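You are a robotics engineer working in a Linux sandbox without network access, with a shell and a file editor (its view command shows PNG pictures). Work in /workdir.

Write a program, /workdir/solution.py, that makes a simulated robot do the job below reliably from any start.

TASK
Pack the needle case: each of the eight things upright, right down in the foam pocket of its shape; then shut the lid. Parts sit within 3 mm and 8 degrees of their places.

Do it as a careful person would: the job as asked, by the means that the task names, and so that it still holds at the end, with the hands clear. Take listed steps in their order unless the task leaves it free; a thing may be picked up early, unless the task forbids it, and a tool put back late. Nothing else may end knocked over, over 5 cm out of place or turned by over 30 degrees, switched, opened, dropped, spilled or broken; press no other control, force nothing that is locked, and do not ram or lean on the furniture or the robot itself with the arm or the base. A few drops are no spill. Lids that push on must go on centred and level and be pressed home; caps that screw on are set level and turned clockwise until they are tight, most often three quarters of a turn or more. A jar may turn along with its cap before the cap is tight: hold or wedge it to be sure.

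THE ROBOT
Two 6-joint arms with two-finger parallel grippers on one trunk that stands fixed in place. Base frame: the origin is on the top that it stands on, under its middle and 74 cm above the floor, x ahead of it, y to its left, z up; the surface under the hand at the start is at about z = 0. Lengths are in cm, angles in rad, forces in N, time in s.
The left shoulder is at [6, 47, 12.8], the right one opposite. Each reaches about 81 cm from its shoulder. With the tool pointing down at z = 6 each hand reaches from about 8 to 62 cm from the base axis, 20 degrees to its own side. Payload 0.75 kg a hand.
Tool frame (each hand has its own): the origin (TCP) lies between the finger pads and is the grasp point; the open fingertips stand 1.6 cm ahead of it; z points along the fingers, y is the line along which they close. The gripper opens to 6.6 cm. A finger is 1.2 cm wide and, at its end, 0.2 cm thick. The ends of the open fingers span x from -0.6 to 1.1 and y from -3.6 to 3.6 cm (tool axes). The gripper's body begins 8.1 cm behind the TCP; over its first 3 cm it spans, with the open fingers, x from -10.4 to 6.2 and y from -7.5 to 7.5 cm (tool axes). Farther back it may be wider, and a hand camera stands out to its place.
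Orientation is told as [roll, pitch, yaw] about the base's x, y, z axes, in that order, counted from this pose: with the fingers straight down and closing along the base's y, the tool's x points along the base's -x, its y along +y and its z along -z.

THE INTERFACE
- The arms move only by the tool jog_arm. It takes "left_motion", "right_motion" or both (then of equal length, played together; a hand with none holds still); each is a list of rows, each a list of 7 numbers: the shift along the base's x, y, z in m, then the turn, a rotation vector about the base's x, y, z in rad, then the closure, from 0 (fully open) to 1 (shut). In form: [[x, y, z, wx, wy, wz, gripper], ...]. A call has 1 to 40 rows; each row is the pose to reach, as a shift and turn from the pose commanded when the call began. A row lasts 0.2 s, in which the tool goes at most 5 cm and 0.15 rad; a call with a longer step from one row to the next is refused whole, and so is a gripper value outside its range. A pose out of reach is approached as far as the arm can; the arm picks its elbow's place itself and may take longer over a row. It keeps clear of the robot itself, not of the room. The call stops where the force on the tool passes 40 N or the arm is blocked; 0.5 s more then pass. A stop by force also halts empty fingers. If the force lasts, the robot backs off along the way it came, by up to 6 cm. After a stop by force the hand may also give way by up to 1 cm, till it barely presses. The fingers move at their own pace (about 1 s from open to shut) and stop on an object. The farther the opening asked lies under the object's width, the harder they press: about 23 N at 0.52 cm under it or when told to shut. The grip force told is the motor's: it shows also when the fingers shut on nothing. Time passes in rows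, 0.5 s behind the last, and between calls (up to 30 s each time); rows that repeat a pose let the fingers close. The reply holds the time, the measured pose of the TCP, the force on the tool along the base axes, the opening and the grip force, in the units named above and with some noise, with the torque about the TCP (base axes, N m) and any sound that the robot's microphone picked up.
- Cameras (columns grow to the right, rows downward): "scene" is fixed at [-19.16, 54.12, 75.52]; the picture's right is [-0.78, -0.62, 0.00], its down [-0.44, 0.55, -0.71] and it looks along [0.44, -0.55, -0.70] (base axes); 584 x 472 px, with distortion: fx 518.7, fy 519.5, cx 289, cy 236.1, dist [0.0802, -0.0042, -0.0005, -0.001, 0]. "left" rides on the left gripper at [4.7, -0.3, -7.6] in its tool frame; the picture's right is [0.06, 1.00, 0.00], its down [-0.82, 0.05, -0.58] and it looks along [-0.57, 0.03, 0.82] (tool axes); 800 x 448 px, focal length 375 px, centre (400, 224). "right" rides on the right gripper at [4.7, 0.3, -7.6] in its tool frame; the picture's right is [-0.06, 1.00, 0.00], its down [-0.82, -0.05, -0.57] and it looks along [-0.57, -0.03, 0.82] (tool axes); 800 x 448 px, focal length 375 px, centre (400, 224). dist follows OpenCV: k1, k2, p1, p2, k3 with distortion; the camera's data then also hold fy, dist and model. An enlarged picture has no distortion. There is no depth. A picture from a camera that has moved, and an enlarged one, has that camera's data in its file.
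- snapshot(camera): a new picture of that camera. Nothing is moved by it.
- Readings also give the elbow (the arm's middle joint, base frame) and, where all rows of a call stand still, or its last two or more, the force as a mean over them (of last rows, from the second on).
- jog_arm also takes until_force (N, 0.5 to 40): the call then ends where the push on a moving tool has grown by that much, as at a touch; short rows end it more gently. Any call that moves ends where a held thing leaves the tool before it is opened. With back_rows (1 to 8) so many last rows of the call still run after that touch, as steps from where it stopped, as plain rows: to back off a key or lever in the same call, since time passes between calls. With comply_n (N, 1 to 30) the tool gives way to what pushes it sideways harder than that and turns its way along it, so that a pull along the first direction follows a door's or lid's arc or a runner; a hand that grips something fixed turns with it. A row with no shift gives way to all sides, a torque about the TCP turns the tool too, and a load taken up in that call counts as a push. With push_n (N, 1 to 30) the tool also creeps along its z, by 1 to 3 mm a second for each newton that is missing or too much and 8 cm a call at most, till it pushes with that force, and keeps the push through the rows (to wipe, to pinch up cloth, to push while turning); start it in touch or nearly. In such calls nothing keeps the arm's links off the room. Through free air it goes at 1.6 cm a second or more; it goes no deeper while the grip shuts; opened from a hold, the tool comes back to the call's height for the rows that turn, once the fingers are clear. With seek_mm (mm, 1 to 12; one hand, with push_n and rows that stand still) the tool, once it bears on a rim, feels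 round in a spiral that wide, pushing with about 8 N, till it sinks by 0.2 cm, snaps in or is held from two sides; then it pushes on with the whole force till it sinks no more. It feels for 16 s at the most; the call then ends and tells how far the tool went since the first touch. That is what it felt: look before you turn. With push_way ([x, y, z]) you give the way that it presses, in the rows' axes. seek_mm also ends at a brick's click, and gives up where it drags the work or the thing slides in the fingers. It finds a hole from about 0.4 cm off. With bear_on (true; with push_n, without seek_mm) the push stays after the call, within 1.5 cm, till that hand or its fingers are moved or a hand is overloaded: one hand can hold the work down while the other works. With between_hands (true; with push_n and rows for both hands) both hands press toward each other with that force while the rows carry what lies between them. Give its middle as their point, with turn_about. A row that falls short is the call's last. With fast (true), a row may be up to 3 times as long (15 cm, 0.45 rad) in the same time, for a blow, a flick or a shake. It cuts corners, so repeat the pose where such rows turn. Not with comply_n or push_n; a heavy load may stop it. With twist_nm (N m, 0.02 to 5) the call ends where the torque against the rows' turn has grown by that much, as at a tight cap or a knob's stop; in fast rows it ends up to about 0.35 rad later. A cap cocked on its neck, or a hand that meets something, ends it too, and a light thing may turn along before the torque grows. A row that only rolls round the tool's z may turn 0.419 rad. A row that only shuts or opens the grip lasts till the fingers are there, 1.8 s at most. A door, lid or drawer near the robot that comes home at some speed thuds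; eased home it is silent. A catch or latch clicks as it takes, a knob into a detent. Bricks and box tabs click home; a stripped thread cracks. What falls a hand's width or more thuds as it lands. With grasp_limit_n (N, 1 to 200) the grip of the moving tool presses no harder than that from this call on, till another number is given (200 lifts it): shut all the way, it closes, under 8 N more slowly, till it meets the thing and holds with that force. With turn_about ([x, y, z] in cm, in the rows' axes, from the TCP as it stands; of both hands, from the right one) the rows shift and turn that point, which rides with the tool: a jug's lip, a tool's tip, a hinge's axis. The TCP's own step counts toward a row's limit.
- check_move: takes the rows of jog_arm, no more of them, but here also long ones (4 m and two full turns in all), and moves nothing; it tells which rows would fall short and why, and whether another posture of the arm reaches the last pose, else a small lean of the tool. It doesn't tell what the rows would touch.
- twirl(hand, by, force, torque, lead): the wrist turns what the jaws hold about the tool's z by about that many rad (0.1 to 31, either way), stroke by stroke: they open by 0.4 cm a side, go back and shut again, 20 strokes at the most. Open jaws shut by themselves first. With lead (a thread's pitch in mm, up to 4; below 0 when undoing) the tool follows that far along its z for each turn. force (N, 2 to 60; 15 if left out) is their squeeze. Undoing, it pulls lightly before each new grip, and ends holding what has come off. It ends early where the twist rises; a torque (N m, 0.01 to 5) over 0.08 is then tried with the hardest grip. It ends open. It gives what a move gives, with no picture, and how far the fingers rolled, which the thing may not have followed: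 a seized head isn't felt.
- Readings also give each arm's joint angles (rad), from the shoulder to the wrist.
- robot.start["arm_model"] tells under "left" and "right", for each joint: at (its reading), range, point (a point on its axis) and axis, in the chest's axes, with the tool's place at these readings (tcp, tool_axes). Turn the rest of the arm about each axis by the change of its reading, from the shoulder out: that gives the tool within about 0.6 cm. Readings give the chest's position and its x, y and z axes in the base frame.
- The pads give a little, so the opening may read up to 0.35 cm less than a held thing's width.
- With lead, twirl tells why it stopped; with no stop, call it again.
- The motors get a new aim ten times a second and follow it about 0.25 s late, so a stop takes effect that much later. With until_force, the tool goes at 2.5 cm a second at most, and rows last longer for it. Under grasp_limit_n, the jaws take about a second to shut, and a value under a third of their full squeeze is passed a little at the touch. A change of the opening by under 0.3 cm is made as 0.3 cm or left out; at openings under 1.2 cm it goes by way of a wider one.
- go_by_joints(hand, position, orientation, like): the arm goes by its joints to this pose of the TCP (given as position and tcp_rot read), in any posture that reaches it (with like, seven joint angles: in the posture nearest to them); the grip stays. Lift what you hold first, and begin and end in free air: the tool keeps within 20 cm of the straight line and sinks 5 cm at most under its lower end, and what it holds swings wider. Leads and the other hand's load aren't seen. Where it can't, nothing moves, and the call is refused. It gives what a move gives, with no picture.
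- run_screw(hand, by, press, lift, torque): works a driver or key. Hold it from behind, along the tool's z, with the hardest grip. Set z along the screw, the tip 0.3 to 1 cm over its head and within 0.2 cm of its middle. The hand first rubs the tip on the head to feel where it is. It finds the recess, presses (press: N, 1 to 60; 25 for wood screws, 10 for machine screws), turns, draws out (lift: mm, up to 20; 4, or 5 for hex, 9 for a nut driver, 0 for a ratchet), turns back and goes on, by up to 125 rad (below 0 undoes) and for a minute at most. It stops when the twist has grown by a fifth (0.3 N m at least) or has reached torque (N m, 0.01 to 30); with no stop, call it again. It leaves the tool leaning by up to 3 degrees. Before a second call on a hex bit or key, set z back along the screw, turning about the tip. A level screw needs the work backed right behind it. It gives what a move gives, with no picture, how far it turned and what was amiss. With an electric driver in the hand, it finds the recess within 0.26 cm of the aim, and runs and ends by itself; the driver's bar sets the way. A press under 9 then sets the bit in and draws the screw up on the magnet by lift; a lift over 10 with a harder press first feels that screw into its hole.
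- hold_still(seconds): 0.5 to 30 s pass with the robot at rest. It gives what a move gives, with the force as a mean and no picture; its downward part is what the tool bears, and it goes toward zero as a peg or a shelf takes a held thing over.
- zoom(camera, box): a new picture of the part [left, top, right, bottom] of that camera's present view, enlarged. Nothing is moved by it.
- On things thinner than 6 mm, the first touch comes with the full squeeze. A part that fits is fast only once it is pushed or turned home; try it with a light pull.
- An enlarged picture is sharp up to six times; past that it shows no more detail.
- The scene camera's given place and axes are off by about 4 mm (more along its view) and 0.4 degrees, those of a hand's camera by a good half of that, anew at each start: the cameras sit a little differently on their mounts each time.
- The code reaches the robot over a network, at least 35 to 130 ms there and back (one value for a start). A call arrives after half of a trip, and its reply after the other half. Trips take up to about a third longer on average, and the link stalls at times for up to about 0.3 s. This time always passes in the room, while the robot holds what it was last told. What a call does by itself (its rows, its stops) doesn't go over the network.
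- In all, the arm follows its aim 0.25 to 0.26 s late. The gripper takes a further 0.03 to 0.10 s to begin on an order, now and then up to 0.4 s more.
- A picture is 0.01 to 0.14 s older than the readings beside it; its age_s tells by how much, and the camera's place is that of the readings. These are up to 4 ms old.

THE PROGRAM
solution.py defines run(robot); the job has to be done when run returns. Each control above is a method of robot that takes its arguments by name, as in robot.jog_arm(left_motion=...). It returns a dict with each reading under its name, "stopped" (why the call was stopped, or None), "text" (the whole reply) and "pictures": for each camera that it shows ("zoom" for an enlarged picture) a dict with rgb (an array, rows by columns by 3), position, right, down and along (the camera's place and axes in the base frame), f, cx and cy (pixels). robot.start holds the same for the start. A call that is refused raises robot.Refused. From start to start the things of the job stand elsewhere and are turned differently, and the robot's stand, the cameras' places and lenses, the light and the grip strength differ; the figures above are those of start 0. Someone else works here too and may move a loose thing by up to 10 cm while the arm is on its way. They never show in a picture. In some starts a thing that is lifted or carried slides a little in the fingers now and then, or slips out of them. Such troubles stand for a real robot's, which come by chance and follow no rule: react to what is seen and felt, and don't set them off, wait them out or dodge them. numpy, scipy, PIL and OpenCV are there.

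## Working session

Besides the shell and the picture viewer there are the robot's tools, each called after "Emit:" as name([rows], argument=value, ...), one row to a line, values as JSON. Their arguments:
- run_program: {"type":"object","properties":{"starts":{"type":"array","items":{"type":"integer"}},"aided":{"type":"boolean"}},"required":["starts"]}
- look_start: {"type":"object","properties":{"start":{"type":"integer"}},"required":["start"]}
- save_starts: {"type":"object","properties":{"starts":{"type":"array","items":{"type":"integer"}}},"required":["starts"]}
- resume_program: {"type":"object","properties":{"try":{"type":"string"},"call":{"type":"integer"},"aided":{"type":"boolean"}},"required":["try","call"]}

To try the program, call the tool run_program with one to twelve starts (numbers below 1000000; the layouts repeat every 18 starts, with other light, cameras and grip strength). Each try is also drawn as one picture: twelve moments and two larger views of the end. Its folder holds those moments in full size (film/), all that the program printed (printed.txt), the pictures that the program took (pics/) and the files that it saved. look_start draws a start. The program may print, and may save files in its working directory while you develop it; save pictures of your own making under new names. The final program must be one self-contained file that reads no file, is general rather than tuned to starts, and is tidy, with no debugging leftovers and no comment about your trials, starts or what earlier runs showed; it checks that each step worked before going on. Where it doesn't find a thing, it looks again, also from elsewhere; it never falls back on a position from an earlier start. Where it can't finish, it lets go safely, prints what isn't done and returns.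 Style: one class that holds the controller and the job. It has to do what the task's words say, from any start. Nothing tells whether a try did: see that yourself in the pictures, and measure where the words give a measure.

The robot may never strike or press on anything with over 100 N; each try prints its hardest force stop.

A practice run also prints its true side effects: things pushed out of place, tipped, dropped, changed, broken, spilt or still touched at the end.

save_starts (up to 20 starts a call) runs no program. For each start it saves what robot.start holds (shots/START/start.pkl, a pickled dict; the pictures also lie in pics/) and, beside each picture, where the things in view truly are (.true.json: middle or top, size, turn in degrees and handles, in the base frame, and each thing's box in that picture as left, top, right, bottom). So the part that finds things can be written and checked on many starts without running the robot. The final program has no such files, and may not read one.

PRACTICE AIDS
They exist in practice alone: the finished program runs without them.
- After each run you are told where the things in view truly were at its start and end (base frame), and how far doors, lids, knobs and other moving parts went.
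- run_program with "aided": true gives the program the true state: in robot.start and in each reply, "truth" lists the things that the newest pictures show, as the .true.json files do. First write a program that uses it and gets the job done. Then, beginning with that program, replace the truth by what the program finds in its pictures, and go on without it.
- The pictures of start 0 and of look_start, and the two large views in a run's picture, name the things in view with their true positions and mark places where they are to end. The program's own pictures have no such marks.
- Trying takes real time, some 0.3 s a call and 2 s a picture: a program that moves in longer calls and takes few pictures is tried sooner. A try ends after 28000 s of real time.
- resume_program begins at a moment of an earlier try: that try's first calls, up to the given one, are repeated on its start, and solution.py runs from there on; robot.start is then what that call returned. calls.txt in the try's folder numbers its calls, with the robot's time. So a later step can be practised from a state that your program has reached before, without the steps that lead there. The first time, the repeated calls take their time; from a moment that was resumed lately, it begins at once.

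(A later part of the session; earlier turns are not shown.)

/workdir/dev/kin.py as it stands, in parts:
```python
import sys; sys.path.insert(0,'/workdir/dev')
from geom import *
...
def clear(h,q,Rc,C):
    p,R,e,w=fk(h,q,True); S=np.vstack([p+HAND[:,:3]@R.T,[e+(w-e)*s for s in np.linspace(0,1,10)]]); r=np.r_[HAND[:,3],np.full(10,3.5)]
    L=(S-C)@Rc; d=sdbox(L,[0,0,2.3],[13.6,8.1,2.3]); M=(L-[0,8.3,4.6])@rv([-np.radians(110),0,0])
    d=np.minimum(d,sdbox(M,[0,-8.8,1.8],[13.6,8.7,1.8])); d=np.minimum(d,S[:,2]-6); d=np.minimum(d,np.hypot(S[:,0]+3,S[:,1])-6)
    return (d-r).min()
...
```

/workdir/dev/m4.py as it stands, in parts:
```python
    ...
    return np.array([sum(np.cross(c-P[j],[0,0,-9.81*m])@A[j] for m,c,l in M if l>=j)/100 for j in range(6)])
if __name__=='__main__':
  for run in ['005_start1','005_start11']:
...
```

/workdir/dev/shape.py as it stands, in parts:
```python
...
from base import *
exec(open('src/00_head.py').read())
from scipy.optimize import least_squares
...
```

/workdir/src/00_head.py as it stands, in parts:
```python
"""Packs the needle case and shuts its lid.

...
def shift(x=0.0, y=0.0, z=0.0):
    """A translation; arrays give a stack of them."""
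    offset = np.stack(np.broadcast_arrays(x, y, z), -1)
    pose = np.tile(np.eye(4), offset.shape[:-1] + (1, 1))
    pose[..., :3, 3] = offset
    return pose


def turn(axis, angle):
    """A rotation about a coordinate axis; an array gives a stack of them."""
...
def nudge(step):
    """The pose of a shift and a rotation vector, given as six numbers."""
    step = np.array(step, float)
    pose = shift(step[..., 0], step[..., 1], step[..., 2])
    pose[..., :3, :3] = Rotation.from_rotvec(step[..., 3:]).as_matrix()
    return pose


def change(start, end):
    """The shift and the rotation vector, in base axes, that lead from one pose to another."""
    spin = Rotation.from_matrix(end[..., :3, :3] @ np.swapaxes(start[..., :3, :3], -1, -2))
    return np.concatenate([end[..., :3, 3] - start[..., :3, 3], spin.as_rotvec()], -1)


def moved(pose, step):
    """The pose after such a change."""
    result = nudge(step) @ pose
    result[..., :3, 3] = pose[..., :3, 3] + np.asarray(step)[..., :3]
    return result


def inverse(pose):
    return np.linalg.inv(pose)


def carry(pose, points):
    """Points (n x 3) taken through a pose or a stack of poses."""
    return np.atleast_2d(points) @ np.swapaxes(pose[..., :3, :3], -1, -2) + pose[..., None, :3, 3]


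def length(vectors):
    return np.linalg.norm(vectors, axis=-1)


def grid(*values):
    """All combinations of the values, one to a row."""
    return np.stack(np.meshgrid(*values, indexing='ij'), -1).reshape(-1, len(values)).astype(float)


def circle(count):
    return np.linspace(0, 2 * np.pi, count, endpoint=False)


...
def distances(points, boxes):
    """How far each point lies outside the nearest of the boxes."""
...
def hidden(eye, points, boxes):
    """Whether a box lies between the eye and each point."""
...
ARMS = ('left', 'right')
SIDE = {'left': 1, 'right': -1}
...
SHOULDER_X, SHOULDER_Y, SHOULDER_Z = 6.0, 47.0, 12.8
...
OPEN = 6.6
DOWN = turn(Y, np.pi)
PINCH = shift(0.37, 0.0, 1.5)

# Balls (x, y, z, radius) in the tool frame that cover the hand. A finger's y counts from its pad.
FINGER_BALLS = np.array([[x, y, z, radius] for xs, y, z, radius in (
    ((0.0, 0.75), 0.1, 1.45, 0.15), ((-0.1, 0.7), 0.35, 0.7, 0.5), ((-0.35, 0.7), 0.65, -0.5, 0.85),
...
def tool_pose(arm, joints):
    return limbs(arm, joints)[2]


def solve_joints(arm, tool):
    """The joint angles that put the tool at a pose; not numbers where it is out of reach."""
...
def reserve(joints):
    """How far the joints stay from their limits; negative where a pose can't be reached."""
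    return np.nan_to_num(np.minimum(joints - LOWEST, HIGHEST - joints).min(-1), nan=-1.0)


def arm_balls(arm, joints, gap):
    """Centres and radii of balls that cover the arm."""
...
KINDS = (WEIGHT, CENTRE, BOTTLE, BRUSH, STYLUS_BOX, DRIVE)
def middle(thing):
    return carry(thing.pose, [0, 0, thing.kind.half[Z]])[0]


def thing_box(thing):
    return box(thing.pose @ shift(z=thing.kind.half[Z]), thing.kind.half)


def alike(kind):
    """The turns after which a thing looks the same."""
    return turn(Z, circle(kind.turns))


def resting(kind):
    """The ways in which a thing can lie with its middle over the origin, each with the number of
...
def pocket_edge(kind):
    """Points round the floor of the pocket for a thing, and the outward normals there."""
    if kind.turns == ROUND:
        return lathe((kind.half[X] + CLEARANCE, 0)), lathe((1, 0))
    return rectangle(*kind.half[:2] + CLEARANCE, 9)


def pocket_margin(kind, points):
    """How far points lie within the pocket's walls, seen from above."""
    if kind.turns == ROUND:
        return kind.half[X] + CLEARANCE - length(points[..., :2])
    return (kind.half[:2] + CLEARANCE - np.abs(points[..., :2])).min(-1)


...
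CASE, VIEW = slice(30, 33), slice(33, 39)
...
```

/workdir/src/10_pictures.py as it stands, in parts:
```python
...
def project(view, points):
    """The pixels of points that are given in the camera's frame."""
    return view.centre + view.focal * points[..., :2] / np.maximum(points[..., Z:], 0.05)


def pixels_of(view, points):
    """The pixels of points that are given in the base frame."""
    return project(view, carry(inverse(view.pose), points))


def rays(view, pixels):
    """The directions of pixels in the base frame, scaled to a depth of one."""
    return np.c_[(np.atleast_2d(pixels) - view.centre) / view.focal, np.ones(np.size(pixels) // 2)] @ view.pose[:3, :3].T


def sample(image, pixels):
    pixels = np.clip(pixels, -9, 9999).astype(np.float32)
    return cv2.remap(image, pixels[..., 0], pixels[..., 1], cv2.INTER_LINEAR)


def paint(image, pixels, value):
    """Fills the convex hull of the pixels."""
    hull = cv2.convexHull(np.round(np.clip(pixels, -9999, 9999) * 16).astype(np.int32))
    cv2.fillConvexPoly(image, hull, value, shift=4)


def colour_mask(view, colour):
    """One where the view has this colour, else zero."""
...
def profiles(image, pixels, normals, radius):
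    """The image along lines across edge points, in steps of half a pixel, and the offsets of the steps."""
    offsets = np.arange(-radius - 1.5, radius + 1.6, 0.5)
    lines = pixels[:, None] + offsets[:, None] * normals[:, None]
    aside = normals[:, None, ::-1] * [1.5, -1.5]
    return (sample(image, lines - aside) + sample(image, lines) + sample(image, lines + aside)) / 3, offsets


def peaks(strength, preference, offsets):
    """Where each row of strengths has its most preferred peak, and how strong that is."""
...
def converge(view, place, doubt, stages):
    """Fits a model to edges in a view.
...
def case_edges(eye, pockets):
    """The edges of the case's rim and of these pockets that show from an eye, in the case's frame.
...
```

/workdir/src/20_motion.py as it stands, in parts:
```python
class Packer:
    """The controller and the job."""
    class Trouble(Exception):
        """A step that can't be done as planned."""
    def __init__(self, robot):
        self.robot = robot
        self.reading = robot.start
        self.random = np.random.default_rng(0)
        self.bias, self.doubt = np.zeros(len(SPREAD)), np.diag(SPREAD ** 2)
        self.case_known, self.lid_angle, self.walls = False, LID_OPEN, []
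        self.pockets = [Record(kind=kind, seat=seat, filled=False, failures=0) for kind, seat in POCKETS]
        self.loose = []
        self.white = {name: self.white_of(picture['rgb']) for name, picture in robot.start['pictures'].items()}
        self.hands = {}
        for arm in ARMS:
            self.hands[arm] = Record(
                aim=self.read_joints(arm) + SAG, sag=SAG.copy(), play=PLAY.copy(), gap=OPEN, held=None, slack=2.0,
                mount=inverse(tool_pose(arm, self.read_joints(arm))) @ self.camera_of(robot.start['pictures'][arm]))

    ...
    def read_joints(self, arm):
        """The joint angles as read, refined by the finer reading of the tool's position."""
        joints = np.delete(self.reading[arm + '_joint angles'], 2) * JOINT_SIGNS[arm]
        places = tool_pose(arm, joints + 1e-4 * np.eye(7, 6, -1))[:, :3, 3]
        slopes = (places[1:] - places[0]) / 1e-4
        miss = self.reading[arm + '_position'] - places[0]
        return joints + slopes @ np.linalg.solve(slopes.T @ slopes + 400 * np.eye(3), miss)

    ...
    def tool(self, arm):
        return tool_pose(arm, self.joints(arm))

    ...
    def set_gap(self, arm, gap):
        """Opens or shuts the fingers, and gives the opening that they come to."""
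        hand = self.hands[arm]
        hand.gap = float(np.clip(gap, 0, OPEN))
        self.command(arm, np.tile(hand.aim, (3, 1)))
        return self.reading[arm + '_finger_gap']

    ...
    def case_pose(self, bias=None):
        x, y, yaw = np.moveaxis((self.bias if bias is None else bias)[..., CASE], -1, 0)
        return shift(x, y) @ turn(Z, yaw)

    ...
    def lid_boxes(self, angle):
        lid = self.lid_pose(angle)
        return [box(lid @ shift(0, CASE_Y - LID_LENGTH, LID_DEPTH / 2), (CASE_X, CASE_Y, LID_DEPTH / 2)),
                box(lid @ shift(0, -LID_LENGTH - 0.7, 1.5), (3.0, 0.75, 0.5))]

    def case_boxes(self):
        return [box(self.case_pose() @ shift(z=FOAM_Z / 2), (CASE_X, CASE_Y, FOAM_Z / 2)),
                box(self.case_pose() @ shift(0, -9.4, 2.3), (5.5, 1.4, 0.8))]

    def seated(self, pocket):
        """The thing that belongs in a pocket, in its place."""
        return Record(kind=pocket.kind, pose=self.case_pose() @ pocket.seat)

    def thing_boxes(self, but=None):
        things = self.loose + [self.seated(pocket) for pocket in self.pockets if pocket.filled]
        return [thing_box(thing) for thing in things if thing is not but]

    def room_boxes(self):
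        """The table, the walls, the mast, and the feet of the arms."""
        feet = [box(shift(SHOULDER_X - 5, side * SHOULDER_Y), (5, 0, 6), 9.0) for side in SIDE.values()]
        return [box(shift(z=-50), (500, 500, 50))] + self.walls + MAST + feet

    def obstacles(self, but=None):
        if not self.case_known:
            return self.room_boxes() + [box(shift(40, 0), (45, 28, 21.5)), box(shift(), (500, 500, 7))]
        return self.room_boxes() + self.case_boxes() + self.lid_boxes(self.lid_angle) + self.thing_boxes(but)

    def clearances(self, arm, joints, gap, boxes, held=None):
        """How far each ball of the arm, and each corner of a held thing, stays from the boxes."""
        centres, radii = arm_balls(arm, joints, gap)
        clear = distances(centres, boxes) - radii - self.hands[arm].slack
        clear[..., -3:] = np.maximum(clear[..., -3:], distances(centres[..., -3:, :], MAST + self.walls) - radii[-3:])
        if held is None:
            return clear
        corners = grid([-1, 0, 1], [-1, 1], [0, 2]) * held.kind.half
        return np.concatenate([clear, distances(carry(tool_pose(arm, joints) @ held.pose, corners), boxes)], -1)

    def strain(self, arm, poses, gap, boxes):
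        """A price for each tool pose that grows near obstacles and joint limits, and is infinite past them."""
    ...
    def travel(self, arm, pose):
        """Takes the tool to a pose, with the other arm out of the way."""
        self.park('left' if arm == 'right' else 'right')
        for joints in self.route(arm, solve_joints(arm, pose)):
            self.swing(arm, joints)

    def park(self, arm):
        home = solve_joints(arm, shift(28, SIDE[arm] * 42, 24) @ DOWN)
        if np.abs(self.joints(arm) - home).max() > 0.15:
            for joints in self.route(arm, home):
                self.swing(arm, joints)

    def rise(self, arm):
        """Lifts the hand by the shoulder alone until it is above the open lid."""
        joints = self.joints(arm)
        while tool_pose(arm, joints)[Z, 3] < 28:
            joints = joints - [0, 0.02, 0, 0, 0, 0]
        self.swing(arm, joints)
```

```bash
cd /workdir; python3 - <<'E'
import re
s=open('src/20_motion.py').read()
s=s.replace("""        clear[..., -3:] = np.maximum(clear[..., -3:], distances(centres[..., -3:, :], MAST + self.walls) - radii[-3:])
""","")
open('src/20_motion.py','w').write(s)
E
cat > src/30_seeing.py <<'E'

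    # ------------------------------------------------------------------------------------------ looking

    @staticmethod
    def white_of(rgb):
        """A camera's colour cast, from the bright parts of a picture that mostly shows the grey table."""
        colours = cv2.blur(rgb, (5, 5)).reshape(-1, 3) + 1.0
        bright = colours[colours.sum(1) >= np.percentile(colours.sum(1), 70)]
        return np.median(bright / bright.mean(1, keepdims=True), 0).astype(np.float32)

    @staticmethod
    def camera_of(picture):
        axes = np.c_[picture['right'], picture['down'], picture['along']]
        return nudge(np.r_[picture['position'], Rotation.from_matrix(axes).as_rotvec()])

    def camera_pose(self, view, bias):
        pose = view.given @ nudge(bias[..., MOUNTS[view.camera]]) @ nudge(bias[..., VIEW])
        if view.camera == 'scene':
            return pose
        return tool_pose(view.camera, view.joints + bias[..., OFFSETS[view.camera]]) @ pose

    def look(self, camera):
        """Takes a picture."""
        return self.view_of(camera, self.robot.snapshot(camera=camera)['pictures'][camera])

    def view_of(self, camera, picture):
        """A picture without cast or distortion, with its camera's pose and the part that the fingers cover."""
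        image, focal = picture['rgb'] / self.white[camera], picture['f']
        centre = np.array([picture['cx'], picture['cy']]) - 0.5
        if 'dist' in picture:
            lens, ideal = (np.array([[focal, 0, centre[0]], [0, fy, centre[1]], [0, 0, 1]])
                           for fy in (picture['fy'], focal))
            image = cv2.undistort(image, lens, np.array(picture['dist']), None, ideal)
        image = cv2.GaussianBlur(image, (0, 0), 0.7)
        view = Record(camera=camera, image=image, hsv=cv2.cvtColor(cv2.GaussianBlur(image, (0, 0), 0.7), cv2.COLOR_RGB2HSV),
                      focal=focal, centre=centre, given=self.camera_of(picture), masks={},
                      free=np.ones(image.shape[:2], np.uint8))
        if camera != 'scene':
            view.joints, view.gap = self.read_joints(camera), self.reading[camera + '_finger_gap']
            view.given = inverse(tool_pose(camera, view.joints)) @ view.given
            view.mount = view.given @ nudge(self.bias[MOUNTS[camera]])
            for shape in FINGER_SHAPES:
                for side in SIDE.values():
                    points = (shape + [0, view.gap / 2, 0]) * [1, side, 1]
                    paint(view.free, project(view, carry(inverse(view.mount), points)), 0)
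            view.free = cv2.erode(view.free, np.ones((15, 15)))
        view.pose = self.camera_pose(view, self.bias)
        return view

    @staticmethod
    def shows(view, points, boxes):
        """Whether points lie in the picture, covered neither by a box nor by a finger."""
        local = carry(inverse(view.pose), points)
        pixels = project(view, local)
        inside = ((pixels > 3) & (pixels < np.array(view.free.shape[::-1]) - 4)).all(-1)
        column, row = np.moveaxis(np.where(inside[..., None], pixels, 0).astype(int), -1, 0)
        free = view.free[row, column] > 0
        if view.camera != 'scene':
            free |= np.abs(carry(view.mount, local)[..., Y]) < view.gap / 2 + 0.3
        return inside & free & ~hidden(view.pose[..., None, :3, 3], points, boxes)

    def covers(self, view):
        """The boxes of the large things that can hide others in a view."""
        boxes = MAST + (self.case_boxes()[:1] + self.lid_boxes(self.lid_angle) if self.case_known else [])
        if view.camera == 'scene':
            for arm in ARMS:
                centres, radii = arm_balls(arm, self.joints(arm), OPEN)
                boxes = boxes + [box(shift(*centre), (0, 0, 0), 0.6 * radius) for centre, radius in zip(centres, radii)]
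        return boxes

    def viewpoints(self, arm, targets, near, far):
        """Clear tool poses that aim the arm's camera at the targets, and which of them it sees from each."""
        view, count = self.view_of(arm, self.robot.start['pictures'][arm]), 1500
        view.mount, view.gap = self.hands[arm].mount, 0.0
        azimuth, roll = self.random.uniform(0, 2 * np.pi, (2, count))
        poses = turn(Z, azimuth) @ turn(Y, self.random.uniform(0, 0.8, count)) @ turn(Z, roll) @ DOWN
        ways = (poses @ view.mount)[:, :3, :3] @ [0, -0.2, 1]
        aims = (targets[self.random.integers(len(targets), size=count)] + 3 * targets.mean(0)) / 4
        poses[:, :3, 3] = aims - ways * self.random.uniform(near, far, (count, 1)) - (poses @ view.mount)[:, :3, 3]
        poses = poses[(reserve(solve_joints(arm, poses)) > 0.05) & (ways[:, Z] < -0.65)]
        poses = poses[self.clearances(arm, solve_joints(arm, poses), OPEN, self.obstacles()).min(-1) > 2][:200]
        view.pose = poses @ view.mount
        return poses, self.shows(view, targets, self.covers(view))

    def visit(self, arm, poses, merits):
        """Takes a picture from the best of the tool poses that there is a way to."""
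        for index in np.argsort(-merits)[:4]:
            try:
                self.travel(arm, poses[index])
                return self.look(arm)
            except self.Trouble:
                continue
        raise self.Trouble(f'the {arm} camera can reach no place to look from')

    # ------------------------------------------------------------------------------------------ the room and the case

    def find_walls(self, view):
        """Puts walls where the bright table ends, ahead of the robot and to its right."""
        brightness = np.log(view.image.mean(2) + 8)
        self.walls = []
        for axis, sign, reaches, along in ((X, 1, np.arange(56, 86, 0.5), np.arange(-50, 50.0)),
                                           (Y, -1, np.arange(49, 78, 0.5), np.arange(18, 60.0))):
            points = grid(sign * reaches, along, [0])[:, [axis, 1 - axis, Z]]
            lines = sample(brightness, pixels_of(view, points).reshape(len(reaches), -1, 2))
            seen = self.shows(view, points, []).reshape(lines.shape)
            drops = (np.clip(lines[:-6] - lines[6:], -0.6, 0.6) * (seen[:-6] & seen[6:])).sum(1)
            drops /= np.maximum((seen[:-6] & seen[6:]).sum(1), 12)
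            edge = reaches[drops.argmax() + 3] if drops.max() > 0.3 else reaches[12]
            self.walls.append(box(shift(*np.eye(3)[axis] * sign * (edge - 1 + 500)), (500, 500, 500)))

    def search_case(self, view):
        """The pose at which the pattern of the pockets shows best in a view, or None."""
        cell, reach = 0.4, 40
        xs, ys, steps = np.arange(-5, 82, cell), np.arange(-40, 40, cell), cell * np.arange(-reach, reach + 1)
        colours = ['yellow'] + [pocket.kind.colour for pocket in self.pockets if pocket.filled]
        coloured = sample(np.max([colour_mask(view, colour) for colour in colours], 0),
                          pixels_of(view, grid(xs, ys, [3.7])).reshape(len(xs), len(ys), 2))
        points = grid(steps, steps, [0])
        pattern = -0.6 * (np.abs(points[:, :2]) < [CASE_X, CASE_Y]).all(1)
        for pocket in self.pockets:
            pattern[pocket_margin(pocket.kind, carry(inverse(pocket.seat), points)) > 0] = 1
        pattern = pattern.reshape(len(steps), -1).astype(np.float32)
        best = (0.12 * np.sum(pattern > 0), None)
        for yaw in circle(120):
            turned = cv2.warpAffine(pattern, cv2.getRotationMatrix2D((reach, reach), np.degrees(yaw), 1), pattern.shape)
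            _, score, _, (j, i) = cv2.minMaxLoc(cv2.matchTemplate(coloured, turned, cv2.TM_CCORR))
            if score > best[0]:
                best = (score, shift(xs[i + reach], ys[j + reach]) @ turn(Z, yaw))
        return best[1]

    def fit_case(self, view, guess=None):
        """Fits the case's edges in a view, from where it is expected or from a guess. If they fit, this
        improves the calibration and the case's pose."""
        channels = np.dstack([view.image.mean(2), view.image[..., :2].min(2) - view.image[..., 2]])
        channels = channels / (cv2.blur(channels[..., 0], (31, 31))[..., None] + 20)
        boxes = self.lid_boxes(self.lid_angle) + self.thing_boxes()
        held = view.camera != 'scene' and self.hands[view.camera].held
        if held:
            boxes.append(thing_box(Record(kind=held.kind, pose=view.pose @ inverse(view.mount) @ held.pose)))
        tally = Record(expected=0)

        def match(pose, radius):
            eye = carry(inverse(pose), view.pose[:3, 3])[0]
            points, normals, yellow = case_edges(eye, [pocket for pocket in self.pockets if not pocket.filled])
            keep = self.shows(view, carry(pose, points), []) & ~hidden(
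                carry(self.case_pose(), eye), carry(self.case_pose(), points), boxes)
            points, normals, yellow = points[keep], normals[keep], yellow[keep]
            tally.expected = len(points)
            if not len(points):
                return points, points[:, :2], points[:, :2]
            pixels, ahead, inner = (pixels_of(view, carry(pose, points + 0.01 * way))
                                    for way in (0, np.cross([0, 0, 1], normals), normals))
            across = (ahead - pixels)[:, ::-1] * [1, -1] / length(ahead - pixels)[:, None]
            across *= np.sign(((inner - pixels) * across).sum(1))[:, None]
            lines, offsets = profiles(channels, pixels, across, radius)
            lines = np.where(yellow[:, None], lines[..., 1], lines[..., 0])
            found, strength = peaks(lines[:, 2:] - lines[:, :-2], np.exp(-(offsets[1:-1] / radius) ** 2), offsets[1:-1])
            good = strength > 0.025
            return points[good], (pixels + found[:, None] * across)[good], across[good]

        def place(step):
            return view.pose @ inverse(self.camera_pose(view, self.bias + step)) @ self.case_pose(self.bias + step)

        stages = [(radius, match) for radius in (12, 8, 5, 3, 3)]
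        if guess is not None:
            marks = grid([-9, 0, 9], [-4, 4], [3.7])
            stages.insert(0, (20, self.pinned(marks, pixels_of(view, carry(guess, marks)))))
        step, doubt, fitting = converge(view, place, self.doubt, stages)
        view.case_points = (fitting, tally.expected)
        if fitting < max(50, 0.55 * tally.expected):
            return False
        self.bias, self.doubt = self.bias + step, doubt
        view.pose = self.camera_pose(view, self.bias)
        self.forget(VIEW, VIEW_SPREAD)
        self.bias[VIEW] = 0
        return True

    @staticmethod
    def pinned(points, pixels):
        """A match that ties model points to given pixels."""
        return lambda *_: (np.repeat(points, 2, 0), np.repeat(pixels, 2, 0), np.tile(np.eye(2), (len(points), 1)))

    def forget(self, part, spread):
        """Treats some unknowns as known no better than to this spread."""
        self.doubt[part, :] = self.doubt[:, part] = 0
        self.doubt[part, part] = np.diag(spread ** 2)

    def locate_case(self, view, anew=False):
        """Searches a view for the case and fits it there; anew, it may be anywhere."""
        guess = self.search_case(view)
        if guess is None:
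            return False
        before = self.bias.copy(), self.doubt.copy()
        if anew:
            self.bias[CASE] = guess[X, 3], guess[Y, 3], np.arctan2(guess[Y, X], guess[X, X])
            self.forget(CASE, SPREAD[CASE])
        if self.fit_case(view, guess):
            self.case_known = True
            return True
        self.bias, self.doubt = before
        return False

    def calibrate(self, arm, count):
        """Looks at the case in postures that differ as much as they can, until so many views have fitted."""
        hand, postures = self.hands[arm], []
        for _ in range(count + 6):
            if self.case_known:
                targets = carry(self.case_pose(), grid(np.linspace(-13, 13, 7), np.linspace(-8, 8, 5), [RIM_Z + 0.1]))
                poses, seen = self.viewpoints(arm, targets, 20, 36)
            else:
                poses, seen = self.viewpoints(arm, grid(np.arange(14, 62, 4), np.arange(-20, 21, 4), [FOAM_Z]), 30, 50)
            joints = solve_joints(arm, poses)
            novelty = np.min([length((joints - old) * [2, 2, 2, 1.5, 1.5, 0.6]) for old in postures]
                             + [np.full(len(poses), 2.0)], 0)
            view = self.visit(arm, poses, seen.mean(1) ** 2 * novelty)
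            postures.append(view.joints)
            if self.locate_case(view, anew=not self.case_known) or (not hand.slack and self.fit_case(view)):
                hand.slack = max(0.0, hand.slack - 1)
                count -= 1
                if not count:
                    return
        raise self.Trouble(f'the {arm} camera does not find the case')
E
cat > src/40_things.py <<'E'

    # ------------------------------------------------------------------------------------------ the things

    def silhouette(self, view, kind, pose):
        """The slabs of a thing from far to near: their points, their pixels and whether they are coloured."""
        height = carry(inverse(pose), view.pose[:3, 3])[0, Z]
        slabs = sorted(kind.slabs, key=lambda slab: -abs(np.clip(height, *slab[0][[0, -1], Z][::1]) - height))
        return [(points, pixels_of(view, carry(pose, points)), coloured) for points, coloured in slabs]
E
cat > src/40_things.py <<'E'

    # ------------------------------------------------------------------------------------------ the things

    def silhouette(self, view, kind, pose):
        """The slabs of a thing from far to near: their points, their pixels and whether they are coloured.
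        What lies below the foam's top is raised to it."""
        height = carry(inverse(pose), view.pose[:3, 3])[0, Z]
        floor = self.support(pose[:3, 3])
        slabs = []
        for points, coloured in sorted(kind.slabs, key=lambda slab: -np.abs(slab[0][:, Z] - height).min()):
            placed = carry(pose, points)
            if placed[:, Z].max() > floor:
                placed[:, Z] = np.maximum(placed[:, Z], floor - 0.2)
                slabs.append((points, pixels_of(view, placed), coloured))
        return slabs

    def support(self, point):
        """The height of the surface under a point."""
        over_case = self.case_known and (np.abs(carry(inverse(self.case_pose()), point)[0, :2]) < [CASE_X, CASE_Y]).all()
        return FOAM_Z if over_case else 0.0

    def own_colour(self, view, kind, but=None):
        """Where a view has a thing's colour, and where that tells nothing, since the pockets' floors or
        packed things have it too."""
        usable = np.ones(view.free.shape, np.float32)
        for pocket in self.pockets if self.case_known else []:
            seat = self.seated(pocket).pose
            if pocket.filled and pocket is not but:
                for _, pixels, _ in self.silhouette(view, pocket.kind, seat):
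                    paint(usable, pixels, 0)
            elif kind is WEIGHT and pocket is not but:
                rim = pocket_edge(pocket.kind)[0] * 1.15 + [0, 0, FOAM_Z - seat[Z, 3]]
                paint(usable, pixels_of(view, carry(seat, rim)), 0)
        return colour_mask(view, kind.colour), cv2.erode(usable, np.ones((5, 5)))

    def rate(self, view, kind, poses, reach, boxes, masks):
        """How well a thing covers its colour in a view at each pose, if it may shift across the view by
        `reach`. Gives for each the score up to one, the shift in pixels and the share that can be seen."""
        shapes = [self.silhouette(view, kind, pose) for pose in poses]
        depth = carry(inverse(view.pose) @ poses[0], [0, 0, kind.half[Z]])[0, Z]
        cell, border = max(0.16 * view.focal / max(depth, 5), 0.7), int(reach / 0.16)
        everything = np.clip(np.vstack([pixels for shape in shapes for _, pixels, _ in shape] + [view.centre] * (not any(shapes))), -150, 950)
        low = everything.min(0) - 6 * cell
        columns, rows = ((everything.max(0) - low) / cell + 7).astype(int)
        pixels = low + cell * grid(np.arange(-border, rows + border), np.arange(-border, columns + border))[:, ::-1]
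        ahead = view.pose[:3, 3] + rays(view, pixels) * max(depth - length(kind.half), 1)
        pixels = pixels.reshape(rows + 2 * border, -1, 2)
        usable = sample(masks[1], pixels) * self.shows(view, ahead, boxes).reshape(pixels.shape[:2])
        colour = sample(masks[0], pixels) * usable
        results = []
        for shape in shapes:
            drawn = np.zeros((rows, columns), np.float32)
            for _, outline, coloured in shape:
                paint(drawn, (outline - low) / cell, int(coloured))
            hit, seen, around = (cv2.matchTemplate(image, pattern, cv2.TM_CCORR) for image, pattern in (
                (colour, drawn), (usable, drawn), (colour, cv2.dilate(drawn, np.ones((11, 11))))))
            scores = 2 * hit / (0.9 * seen + around + 0.1 * drawn.sum() + 1)
            _, score, _, place = cv2.minMaxLoc(scores)
            results.append((score, cell * (np.array(place) - border), seen[place[::-1]] / (drawn.sum() + 1)))
        return results

    def match_thing(self, view, kind, boxes, masks, pose, radius):
        """Finds the borders of a thing's colour near where they would lie at a pose."""
        slabs = self.silhouette(view, kind, pose)
        labels = np.zeros(view.free.shape, np.float32)
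        for number, (_, pixels, _) in enumerate(slabs, 1):
            paint(labels, pixels, number)
        coloured = np.array([False] + [slab[2] for slab in slabs])
        parts = [(np.zeros((0, 3)), np.zeros((0, 2)), np.zeros((0, 2)))]
        for number, (points, pixels, _) in enumerate(slabs, 1):
            hull = cv2.convexHull(pixels.astype(np.float32), returnPoints=False).ravel()
            sides = pixels[np.roll(hull, -1)] - pixels[hull]
            ends = np.cumsum(length(sides))
            spots = np.linspace(0, ends[-1], int(np.clip(ends[-1] / 4, 12, 120)), endpoint=False)
            side = np.searchsorted(ends, spots, 'right')
            share = 1 - ((ends[side] - spots) / length(sides[side]))[:, None]
            points = points[hull[side]] * (1 - share) + points[np.roll(hull, -1)[side]] * share
            at = pixels_of(view, carry(pose, points))
            normals = sides[side][:, ::-1] * [1, -1] / length(sides[side])[:, None]
            inner, outer = np.round(sample(labels, np.round([at - 2 * normals, at + 2.5 * normals]))).astype(int)
            keep = (inner == number) & (outer < number) & (coloured[inner] != coloured[outer])
            keep &= self.shows(view, carry(pose, points), boxes)
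            parts.append((points[keep], at[keep], normals[keep] * (1 if coloured[number] else -1)))
        points, pixels, normals = (np.vstack(part) for part in zip(*parts))
        if not len(points):
            return points, pixels, normals
        lines, offsets = profiles(view.image, pixels, normals, radius)
        inside, _ = profiles(masks[0], pixels - 2.5 * normals, normals, radius)
        outside, _ = profiles(masks[0] * masks[1], pixels + 3 * normals, normals, radius)
        preference = (inside * (1.05 - outside) * np.exp(-(offsets / radius) ** 2))[:, 2:-2]
        found, strength = peaks(length(lines[:, 4:] - lines[:, :-4]), preference, offsets[2:-2])
        good = strength > 3
        return points[good], (pixels + found[:, None] * normals)[good], normals[good]

    def fit_thing(self, view, kind, guesses, axes, spread, reach, boxes, pocket=None):
        """The best fit of a thing in a view, from guesses that are each a pose and a handicap. It may
        differ from them by the spread, given as shifts and turns about its middle in the axes' directions."""
        masks = self.own_colour(view, kind, pocket)
        ratings = self.rate(view, kind, [pose for pose, _ in guesses], reach, boxes, masks)
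        order = np.argsort([handicap - score for (_, handicap), (score, _, _) in zip(guesses, ratings)])
        corners, spread = grid([-1, 1], [-1, 1], [0, 2]) * kind.half, np.kron(np.eye(2), axes[:3, :3]) * spread
        fits = []
        for index in order[:2]:
            (pose, handicap), (_, offset, _) = guesses[index], ratings[index]

            def place(step, centred=pose @ shift(z=kind.half[Z])):
                return moved(centred, step) @ shift(z=-kind.half[Z])

            def match(*where):
                return self.match_thing(view, kind, boxes, masks, *where)

            start = (20, self.pinned(corners, pixels_of(view, carry(pose, corners)) + offset))
            step, _, fitting = converge(view, place, spread @ spread.T, [start] + [(r, match) for r in (10, 6, 4, 3)])
            (score, _, seen), = self.rate(view, kind, [place(step)], 0, boxes, masks)
            fits.append(Record(kind=kind, pose=place(step), score=(score - handicap) * (fitting >= 8), seen=seen))
        return max(fits, key=lambda fit: fit.score)

    def sightings(self, view):
        """The loose things that a view shows, the clearest first."""
        found, boxes = [], self.covers(view)
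        for kind in KINDS:
            if all(pocket.filled for pocket in self.pockets if pocket.kind is kind):
                continue
            colour, usable = self.own_colour(view, kind)
            blobs = cv2.morphologyEx(colour * usable * view.free, cv2.MORPH_CLOSE, np.ones((5, 5)))
            _, _, stats, centres = cv2.connectedComponentsWithStats(blobs.astype(np.uint8))
            for area, way in zip(stats[1:, cv2.CC_STAT_AREA], rays(view, centres[1:])):
                for level in (0.0, FOAM_Z)[:1 if view.camera == 'scene' else 2]:
                    depth = (level + kind.half[Z] - view.pose[Z, 3]) / min(way[Z], -0.01)
                    spot = view.pose[:3, 3] + depth * way
                    if (area > 12 and 0.8 < area * (depth / view.focal) ** 2 < 60 and self.support(spot) == level
                            and -10 < spot[X] < 75 and abs(spot[Y]) < 60):
                        found.append(self.fit_loose(view, kind, shift(spot[X], spot[Y], level), boxes))
        things = []
        for thing in sorted(found, key=lambda thing: -thing.score):
            if thing.score > 0.66 and all(length(middle(thing) - middle(other)) > 3.5 for other in things):
                things.append(thing)
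        return things

    def fit_loose(self, view, kind, place, boxes):
        """The best fit of a thing that lies in any way near a place on the table or on the foam."""
        guesses = []
        for lying, steps in resting(kind):
            upright = abs(lying[Z, Z]) > 0.5
            yaws = [0] if upright and kind.turns == ROUND else circle(24)[:24 // kind.turns if upright else 24]
            guesses += [(place @ turn(Z, yaw) @ lying, 0.05 * (steps > 0)) for yaw in yaws]
        spread = [3, 3, 0.04, 0.004, 0.004, 0.2] if place[Z, 3] == 0 else [3, 3, 0.7, 0.2, 0.2, 0.2]
        return self.fit_thing(view, kind, guesses, np.eye(4), spread, 2.2, boxes)

    def observe(self, view):
        """Updates the list of loose things from a view, and gives those that it shows."""
        things, kept = self.sightings(view), []
        for old in self.loose:
            again = [new for new in things if length(middle(new) - middle(old)) < 3.5]
            if again and again[0].seen < min(0.6, old.seen):
                things = [new for new in things if new is not again[0]]
                kept.append(old)
            elif not again:
                (score, _, seen), = self.rate(view, old.kind, [old.pose], 1.5, self.covers(view),
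                                              self.own_colour(view, old.kind))
                if seen < 0.7 or score > 0.4 or view.camera == 'scene':
                    kept.append(old)
        self.loose = []
        for thing in things + kept:
            if self.missing(thing.kind) > 0:
                self.loose.append(thing)
        return things

    def missing(self, kind):
        """How many things of a kind are not accounted for."""
        wanted = sum(pocket.kind is kind and not pocket.filled for pocket in self.pockets)
        return wanted - sum(thing.kind is kind for thing in self.loose)

    def search(self, around=None):
        """Looks over the table, first near a place if one is given, until no thing is missing."""
        spots = grid(np.arange(-2, 68, 3), np.arange(-51, 52, 3), [1.5])
        spots[:, Z] += [self.support(spot) for spot in spots]
        spots = spots[distances(spots, self.room_boxes() + self.lid_boxes(self.lid_angle)) > 1]
        worth = np.full(len(spots), 1.0)
        if around is not None:
            worth += 300 * np.exp(-length(spots[:, :2] - around[:2]) ** 2 / 100)
        for attempt in range(16):
            if not any(self.missing(kind) for kind in KINDS):
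                return
            if attempt % 5 == 2:
                for arm in ARMS:
                    self.park(arm)
                self.observe(self.look('scene'))
                continue
            options = []
            for arm in ARMS:
                for spot in spots[self.random.choice(len(spots), 4, p=worth / worth.sum())]:
                    near = length(spots - spot) < 22
                    poses, seen = self.viewpoints(arm, spots[near], 24, 42)
                    gains = seen @ worth[near] * (1 + (self.tool(arm)[Z, 3] < 22))
                    options.append((gains.max(initial=0), arm, poses, gains))
            view = self.visit(*max(options, key=lambda option: option[0])[1:])
            self.fit_case(view)
            self.observe(view)
            worth[self.shows(view, spots, self.covers(view)) & (length(spots - view.pose[:3, 3]) < 55)] *= 0.03
E
cat > src/90_run.py <<'E'

    def survey(self):
        """Finds the walls, the case and the things, and calibrates both arms."""
        self.find_walls(self.view_of('scene', self.robot.start['pictures']['scene']))
        for arm in ARMS:
            self.rise(arm)
        for arm in ARMS:
            self.park(arm)
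        self.locate_case(self.look('scene'), anew=True)
        for arm in ARMS:
            self.calibrate(arm, 6)
            self.park(arm)
        view = self.look('scene')
        self.locate_case(view)
        self.find_walls(view)
        self.observe(view)
        self.search()


def run(robot):
    Packer(robot).work()
E
cat > dev/build.sh <<'E'
#!/bin/bash
cd /workdir; cat src/*.py > packer.py; python3 -c "import packer"
E
chmod +x dev/build.sh; dev/build.sh
cat > dev/t1.py <<'E'
import sys; sys.path.insert(0,'/workdir')
from packer import *
import pickle,json,time
np.set_printoptions(precision=2,suppress=True,linewidth=200)
def truth(i): return json.load(open(f'/workdir/shots/{i}/pics/000_scene.true.json'))['things']
def casepose(T):
    c=[t for t in T if t['name']=='needle case'][0]; return shift(*c['centre'][:2])@turn(Z,np.radians(c['yaw']))@shift(0,1.4)
def mk(i): return Packer(Record(start=pickle.load(open(f'/workdir/shots/{i}/start.pkl','rb'))))
if __name__=='__main__':
  for i in range(18):
    p=mk(i); T=truth(i); t0=time.time()
    v=p.view_of('scene',p.robot.start['pictures']['scene']); p.find_walls(v)
    ok=p.locate_case(v,anew=True); C=casepose(T)
    s='%d walls %.1f %.1f case %s %s %s'%(i,-p.walls[0].into[0,3]-500,-p.walls[1].into[1,3]+500,ok,getattr(v,'case_points',None),change(C,p.case_pose())[[0,1,5]] if ok else '')
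    if not ok: p.case_known=True; p.bias[CASE]=C[0,3],C[1,3],np.arctan2(C[1,0],C[0,0])
    t1=time.time(); p.observe(v)
    for th in p.loose:
        m=middle(th); c=[t for t in T if t['name']==th.kind.name]; e=min([length(m[:2]-t['centre'][:2]) for t in c]+[99])
        s+=' %s:%.1f/%.2f%s'%(th.kind.name.split()[-1][:3],e,th.score,'' if th.pose[2,2]>.9 else '!LYING')
    print(s,'%.1f %.1f'%(t1-t0,time.time()-t1))
E
python3 dev/t1.py
```

```text
0 walls 63.5 -65.5 case True (np.int64(312), 345) [-0.45  0.76 -0.  ] dri:0.8/0.93 wei:0.9/0.92 box:1.1/0.88!LYING cen:0.8/0.88 bru:0.4/0.88!LYING box:0.9/0.85 cen:1.0/0.85 bot:0.8/0.84 0.1 3.2
1 walls 70.0 -64.0 case True (np.int64(519), 526) [-0.58 -0.1   0.  ] dri:0.6/0.92 cen:0.7/0.87 cen:0.5/0.87 box:0.7/0.86!LYING box:0.5/0.80 wei:0.7/0.78 bru:0.6/0.77 0.2 3.5
2 walls 61.5 -59.5 case True (np.int64(521), 535) [0.06 0.19 0.  ] wei:0.3/0.91 bru:0.6/0.91 dri:0.2/0.91 cen:0.5/0.88!LYING box:0.2/0.86 bot:0.2/0.84 0.1 4.2
3 walls 67.5 -56.5 case True (np.int64(392), 438) [-0.06  0.46 -0.  ] bru:1.0/0.91 wei:0.6/0.91 box:0.5/0.88!LYING box:0.7/0.86!LYING dri:0.4/0.83 bot:0.4/0.81 cen:0.5/0.81 0.2 3.1
4 walls 72.0 -62.0 case True (np.int64(445), 548) [-0.84 -0.05  0.01] dri:0.9/0.94 bru:1.0/0.92 wei:0.9/0.90 cen:0.9/0.86 box:0.8/0.84!LYING cen:0.9/0.81 bot:0.8/0.81 box:0.9/0.72 0.2 3.6
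5 walls 71.0 -62.5 case True (np.int64(223), 245) [-0.86 -0.27  0.01] dri:0.9/0.91 wei:0.8/0.91 bru:1.0/0.90 box:1.0/0.87!LYING cen:1.5/0.87!LYING cen:1.0/0.87!LYING box:0.8/0.87!LYING bot:0.8/0.83 0.1 3.4
6 walls 68.0 -62.0 case True (np.int64(490), 542) [-0.09  0.18  0.01] dri:0.2/0.93 cen:0.6/0.88!LYING box:0.2/0.87!LYING box:0.2/0.85!LYING bot:0.3/0.84 0.1 3.3
7 walls 61.5 -55.0 case True (np.int64(506), 530) [-0.2   1.19  0.  ] bru:0.9/0.95 wei:1.0/0.93 box:1.2/0.88 bot:1.2/0.88 cen:0.9/0.87 dri:1.1/0.83 0.1 4.1
8 walls 71.0 -60.0 case True (np.int64(367), 528) [ 0.22 -0.6  -0.01] dri:0.7/0.91 wei:0.3/0.88 box:2.0/0.83 cen:0.7/0.83!LYING box:0.5/0.75 bot:0.7/0.71 0.3 2.8
9 walls 61.0 -66.5 case False None  box:1.3/0.88!LYING dri:0.7/0.88 box:0.8/0.84!LYING bot:0.7/0.84 0.1 4.6
10 walls 68.5 -61.5 case True (np.int64(312), 342) [-0.62  0.2  -0.  ] dri:0.7/0.96 wei:0.7/0.89 bru:1.1/0.89 cen:0.7/0.88 box:0.7/0.86!LYING bot:0.6/0.84 box:0.5/0.76!LYING 0.1 3.3
11 walls 66.5 -54.0 case True (np.int64(488), 547) [-0.4   0.32  0.  ] wei:0.5/0.92 dri:0.5/0.91 box:0.5/0.88!LYING cen:0.4/0.87 cen:1.4/0.83!LYING bot:0.5/0.79 0.3 3.0
12 walls 74.0 -62.0 case True (np.int64(414), 450) [-0.16  0.06 -0.  ] dri:0.2/0.95 bru:0.2/0.95 wei:0.1/0.91 cen:0.2/0.89 bot:0.2/0.89 box:0.1/0.87!LYING cen:0.2/0.86 box:0.1/0.84 0.1 4.0
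13 walls 61.0 -62.0 case True (np.int64(513), 548) [0.04 0.05 0.  ] wei:0.1/0.93 dri:0.0/0.88 box:0.1/0.86!LYING cen:0.7/0.86!LYING bot:0.2/0.84 box:0.1/0.83!LYING bru:99.0/0.66!LYING 0.1 2.9
14 walls 71.0 -62.0 case False (np.int64(92), 508)  bru:0.7/0.91 wei:0.7/0.91 cen:0.3/0.89 dri:0.3/0.89 cen:0.8/0.86 box:0.5/0.84!LYING box:0.6/0.82!LYING bot:0.4/0.79 0.1 3.0
15 walls 69.0 -67.5 case True (np.int64(430), 443) [ 0.23 -0.01  0.  ] dri:0.2/0.93 wei:0.3/0.91 bot:0.2/0.90 bru:0.3/0.89 cen:0.2/0.87!LYING cen:0.4/0.87!LYING box:0.6/0.86!LYING box:0.2/0.84!LYING 0.3 3.1
16 walls 66.0 -54.0 case True (np.int64(466), 471) [ 0.02 -0.3  -0.01] bru:0.4/0.92 dri:0.4/0.91 wei:0.1/0.90 cen:0.4/0.87 cen:0.6/0.86!LYING box:0.5/0.83!LYING bot:0.3/0.76 0.2 3.0
17 walls 66.5 -68.5 case False (np.int64(53), 540)  bru:1.0/0.89 cen:0.6/0.89 wei:0.8/0.87 dri:0.8/0.87 box:0.7/0.86!LYING box:0.9/0.85!LYING bot:0.7/0.78 0.1 3.4
```

```bash
cd /workdir; python3 - <<'E'
s=open('src/40_things.py').read()
s=s.replace("""        guesses = []
        for lying, steps in resting(kind):""","""        guesses, handicap = [], 0.035 + 0.7 * length(view.pose[:3, 3] - place[:3, 3]) / view.focal
        for lying, steps in resting(kind):""").replace("0.05 * (steps > 0)","handicap * (steps > 0)")
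open('src/40_things.py','w').write(s)
s=open('src/00_head.py').read()
s=s.replace("""PINCH = shift(0.37, 0.0, 1.5)
""","""PINCH = shift(0.37, 0.0, 1.5)
HOVER = shift(z=4.5)
TAKING_ROOM, LEAVING_ROOM = 1.5, 0.8
""")
open('src/00_head.py','w').write(s)
E
cat > src/50_plan.py <<'E'

    # ------------------------------------------------------------------------------------------ choosing grips

    def holds(self, arm, thing, grips, room, but=None):
        """For each grip on a thing, with the fingers opened by `room`, the lowest price and its tool pose."""
        poses = thing.pose @ alike(thing.kind)[:, None] @ np.array([grip.pose for grip in grips])
        widths, boxes = np.array([grip.width for grip in grips]), self.obstacles(but)
        lean = np.arccos(np.clip(-poses[..., Z, Z], -1, 1))
        prices = np.where((lean < 1.15) & (np.abs(poses[..., Z, Y]) < 0.35), 3 * lean ** 2, np.inf)
        prices += 0.5 * np.maximum(-poses[..., Z, X], 0) + 0.02 * length(change(self.tool(arm), HOVER @ poses) * [0, 0, 0, 9, 9, 9])
        for width in set(widths):
            for lift in (np.eye(4), HOVER):
                open_ = np.isfinite(prices) & (widths == width)
                prices[open_] += self.strain(arm, lift @ poses[open_], min(width + room, OPEN), boxes)
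        best = prices.argmin(0), np.arange(len(grips))
        return prices[best] + [grip.price / 2 for grip in grips], poses[best]

    def plan(self, thing, pocket):
        """The best next move of a thing toward a pocket: into it, or to a place on the table from which it
        can be gripped better. Its price is infinite if there is none."""
        kind, seat = thing.kind, self.seated(pocket)
        takes = {arm: self.holds(arm, thing, kind.grips, TAKING_ROOM, thing)[0] for arm in ARMS}
        gives = {arm: self.holds(arm, seat, kind.grips, LEAVING_ROOM, thing)[0] for arm in ARMS}
        best = min((Record(price=(takes[arm] + gives[arm]).min(), arm=arm, thing=thing, pocket=pocket, goal=seat,
                           grip=kind.grips[(takes[arm] + gives[arm]).argmin()]) for arm in ARMS),
                   key=lambda move: move.price)
        ideal = 9 + sum(min(prices.min() for prices in ends.values()) for ends in (takes, gives))
        if best.price <= ideal:
            return best

        def link(ends, stop, room):
            """The lowest price, with arm and grip, for a move between one of the ends and the stop."""
            options = [(np.inf, None, None)]
            for arm, prices in ends.items():
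                chosen = [index for index in np.argsort(prices)[:40] if np.isfinite(prices[index])]
                if chosen:
                    totals = prices[chosen] + self.holds(arm, stop, [kind.grips[i] for i in chosen], room, thing)[0]
                    options.append((totals.min(), arm, kind.grips[chosen[totals.argmin()]]))
            return min(options, key=lambda option: option[0])

        ways = resting(kind)
        steps_now = max(ways, key=lambda way: np.abs(way[0][Z, :2]) @ np.abs(thing.pose[Z, :2])
                        + way[0][Z, Z] * thing.pose[Z, Z])[1]
        ways = [way for way in ways if way[1] == max(steps_now - 1, 0)]
        for count, place in enumerate(self.free_places(thing, 150)):
            lying, steps = ways[count % len(ways)]
            stop = Record(kind=kind, pose=place @ lying)
            first, arm, grip = link(takes, stop, LEAVING_ROOM)
            if first + 6 < best.price:
                price = 6 + first + min(link(gives, stop, TAKING_ROOM)[0], 60 if steps < steps_now else np.inf)
                if price < best.price:
                    best = Record(price=price, arm=arm, thing=thing, pocket=None, goal=stop, grip=grip)
            if best.price < ideal + 0.1 * count:
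                break
        return best

    def free_places(self, thing, count):
        """Poses on the table, turned at random, where there is room for a thing."""
        spots = self.random.uniform([12, -42, 3], [54, 42, 3], (6 * count, 3))
        spots = spots[distances(spots, self.obstacles(thing)[1:]) > length(thing.kind.half) + 3][:count]
        return shift(spots[:, X], spots[:, Y]) @ turn(Z, self.random.uniform(0, 2 * np.pi, len(spots)))

    def next_move(self):
        """The move to make next. Pockets that are hard to reach come first, and those that gave trouble last."""
        def order(pocket):
            place = self.seated(pocket).pose[:2, 3]
            return pocket.failures, -min(length(place - [SHOULDER_X, side * SHOULDER_Y]) for side in SIDE.values())

        for pocket in sorted((pocket for pocket in self.pockets if not pocket.filled), key=order):
            moves = [self.plan(thing, pocket) for thing in self.loose if thing.kind is pocket.kind]
            if any(np.isfinite(move.price) for move in moves):
                return pocket, min(moves, key=lambda move: move.price)
        return None, None
E
dev/build.sh; cat > dev/t2.py <<'E'
from t1 import *
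NAME={k.name:k for k in KINDS}
def thingpose(t):
    return shift(*t['centre'][:2])@turn(Z,np.radians(t['yaw']+(90 if 'drive' in t['name'] else 0)))
def world(i):
    p=mk(i); T=truth(i); v=p.view_of('scene',p.robot.start['pictures']['scene']); p.find_walls(v)
    C=casepose(T); p.case_known=True; p.bias[CASE]=C[0,3],C[1,3],np.arctan2(C[1,0],C[0,0])
    p.loose=[Record(kind=NAME[t['name']],pose=thingpose(t),seen=1) for t in T if t['name'] in NAME]
    for h in p.hands.values(): h.slack=0
    return p
if __name__=='__main__':
  for i in map(int,sys.argv[1:]):
    p=world(i); s=''; t0=time.time()
    for n in range(16):
        pk,m=p.next_move()
        if m is None: break
        pr,tl=p.holds(m.arm,m.goal,[m.grip],LEAVING_ROOM,m.thing)
        s+=' %s:%s%.0f/%.0f%s%s'%(m.thing.kind.name.split()[-1][:3],m.arm[0],m.price,np.degrees(np.arccos(-tl[0,2,2])),'' if m.pocket else 'RELAY','*' if m.grip.price>=3 else '')
        if m.pocket: pk.filled=True; p.loose=[t for t in p.loose if t is not m.thing]
        else: m.thing.pose=m.goal.pose
    print(i,s,'LEFT' if p.loose else '',[t.kind.name for t in p.loose],'%.0fs'%(time.time()-t0),flush=True)
E
cd dev; export OMP_NUM_THREADS=1 OPENBLAS_NUM_THREADS=1; (python3 t2.py 0 1 2 3 4 5 6 7 8 > /tmp/a.txt 2>&1 &  python3 t2.py 9 10 11 12 13 14 15 16 17 > /tmp/b.txt 2>&1; wait); cat /tmp/a.txt /tmp/b.txt
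```

```text
Traceback (most recent call last):
  File "/workdir/dev/t2.py", line 15, in <module>
    pk,m=p.next_move()
         ~~~~~~~~~~~^^
  File "/workdir/packer.py", line 1129, in next_move
    moves = [self.plan(thing, pocket) for thing in self.loose if thing.kind is pocket.kind]
             ~~~~~~~~~^^^^^^^^^^^^^^^
  File "/workdir/packer.py", line 1081, in plan
    takes = {arm: self.holds(arm, thing, kind.grips, TAKING_ROOM, thing)[0] for arm in ARMS}
                  ~~~~~~~~~~^^^^^^^^^^^^^^^^^^^^^^^^^^^^^^^^^^^^^^^^^^^^
  File "/workdir/packer.py", line 1069, in holds
    prices += 0.5 * np.maximum(-poses[..., Z, X], 0) + 0.02 * length(change(self.tool(arm), HOVER @ poses) * [0, 0, 0, 9, 9, 9])
                                                                     ~~~~~~^^^^^^^^^^^^^^^^^^^^^^^^^^^^^^^
  File "/workdir/packer.py", line 47, in change
    spin = Rotation.from_matrix(end[..., :3, :3] @ np.swapaxes(start[..., :3, :3], -1, -2))
  File "scipy/spatial/transform/_rotation.pyx", line 1128, in scipy.spatial.transform._rotation.Rotation.from_matrix
ValueError: Expected `matrix` to have shape (3, 3) or (N, 3, 3), got (2, 576, 3, 3)
Traceback (most recent call last):
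  File "/workdir/dev/t2.py", line 15, in <module>
    pk,m=p.next_move()
         ~~~~~~~~~~~^^
  File "/workdir/packer.py", line 1129, in next_move
    moves = [self.plan(thing, pocket) for thing in self.loose if thing.kind is pocket.kind]
             ~~~~~~~~~^^^^^^^^^^^^^^^
  File "/workdir/packer.py", line 1081, in plan
    takes = {arm: self.holds(arm, thing, kind.grips, TAKING_ROOM, thing)[0] for arm in ARMS}
                  ~~~~~~~~~~^^^^^^^^^^^^^^^^^^^^^^^^^^^^^^^^^^^^^^^^^^^^
  File "/workdir/packer.py", line 1069, in holds
    prices += 0.5 * np.maximum(-poses[..., Z, X], 0) + 0.02 * length(change(self.tool(arm), HOVER @ poses) * [0, 0, 0, 9, 9, 9])
                                                                     ~~~~~~^^^^^^^^^^^^^^^^^^^^^^^^^^^^^^^
  File "/workdir/packer.py", line 47, in change
    spin = Rotation.from_matrix(end[..., :3, :3] @ np.swapaxes(start[..., :3, :3], -1, -2))
  File "scipy/spatial/transform/_rotation.pyx", line 1128, in scipy.spatial.transform._rotation.Rotation.from_matrix
ValueError: Expected `matrix` to have shape (3, 3) or (N, 3, 3), got (2, 576, 3, 3)
```

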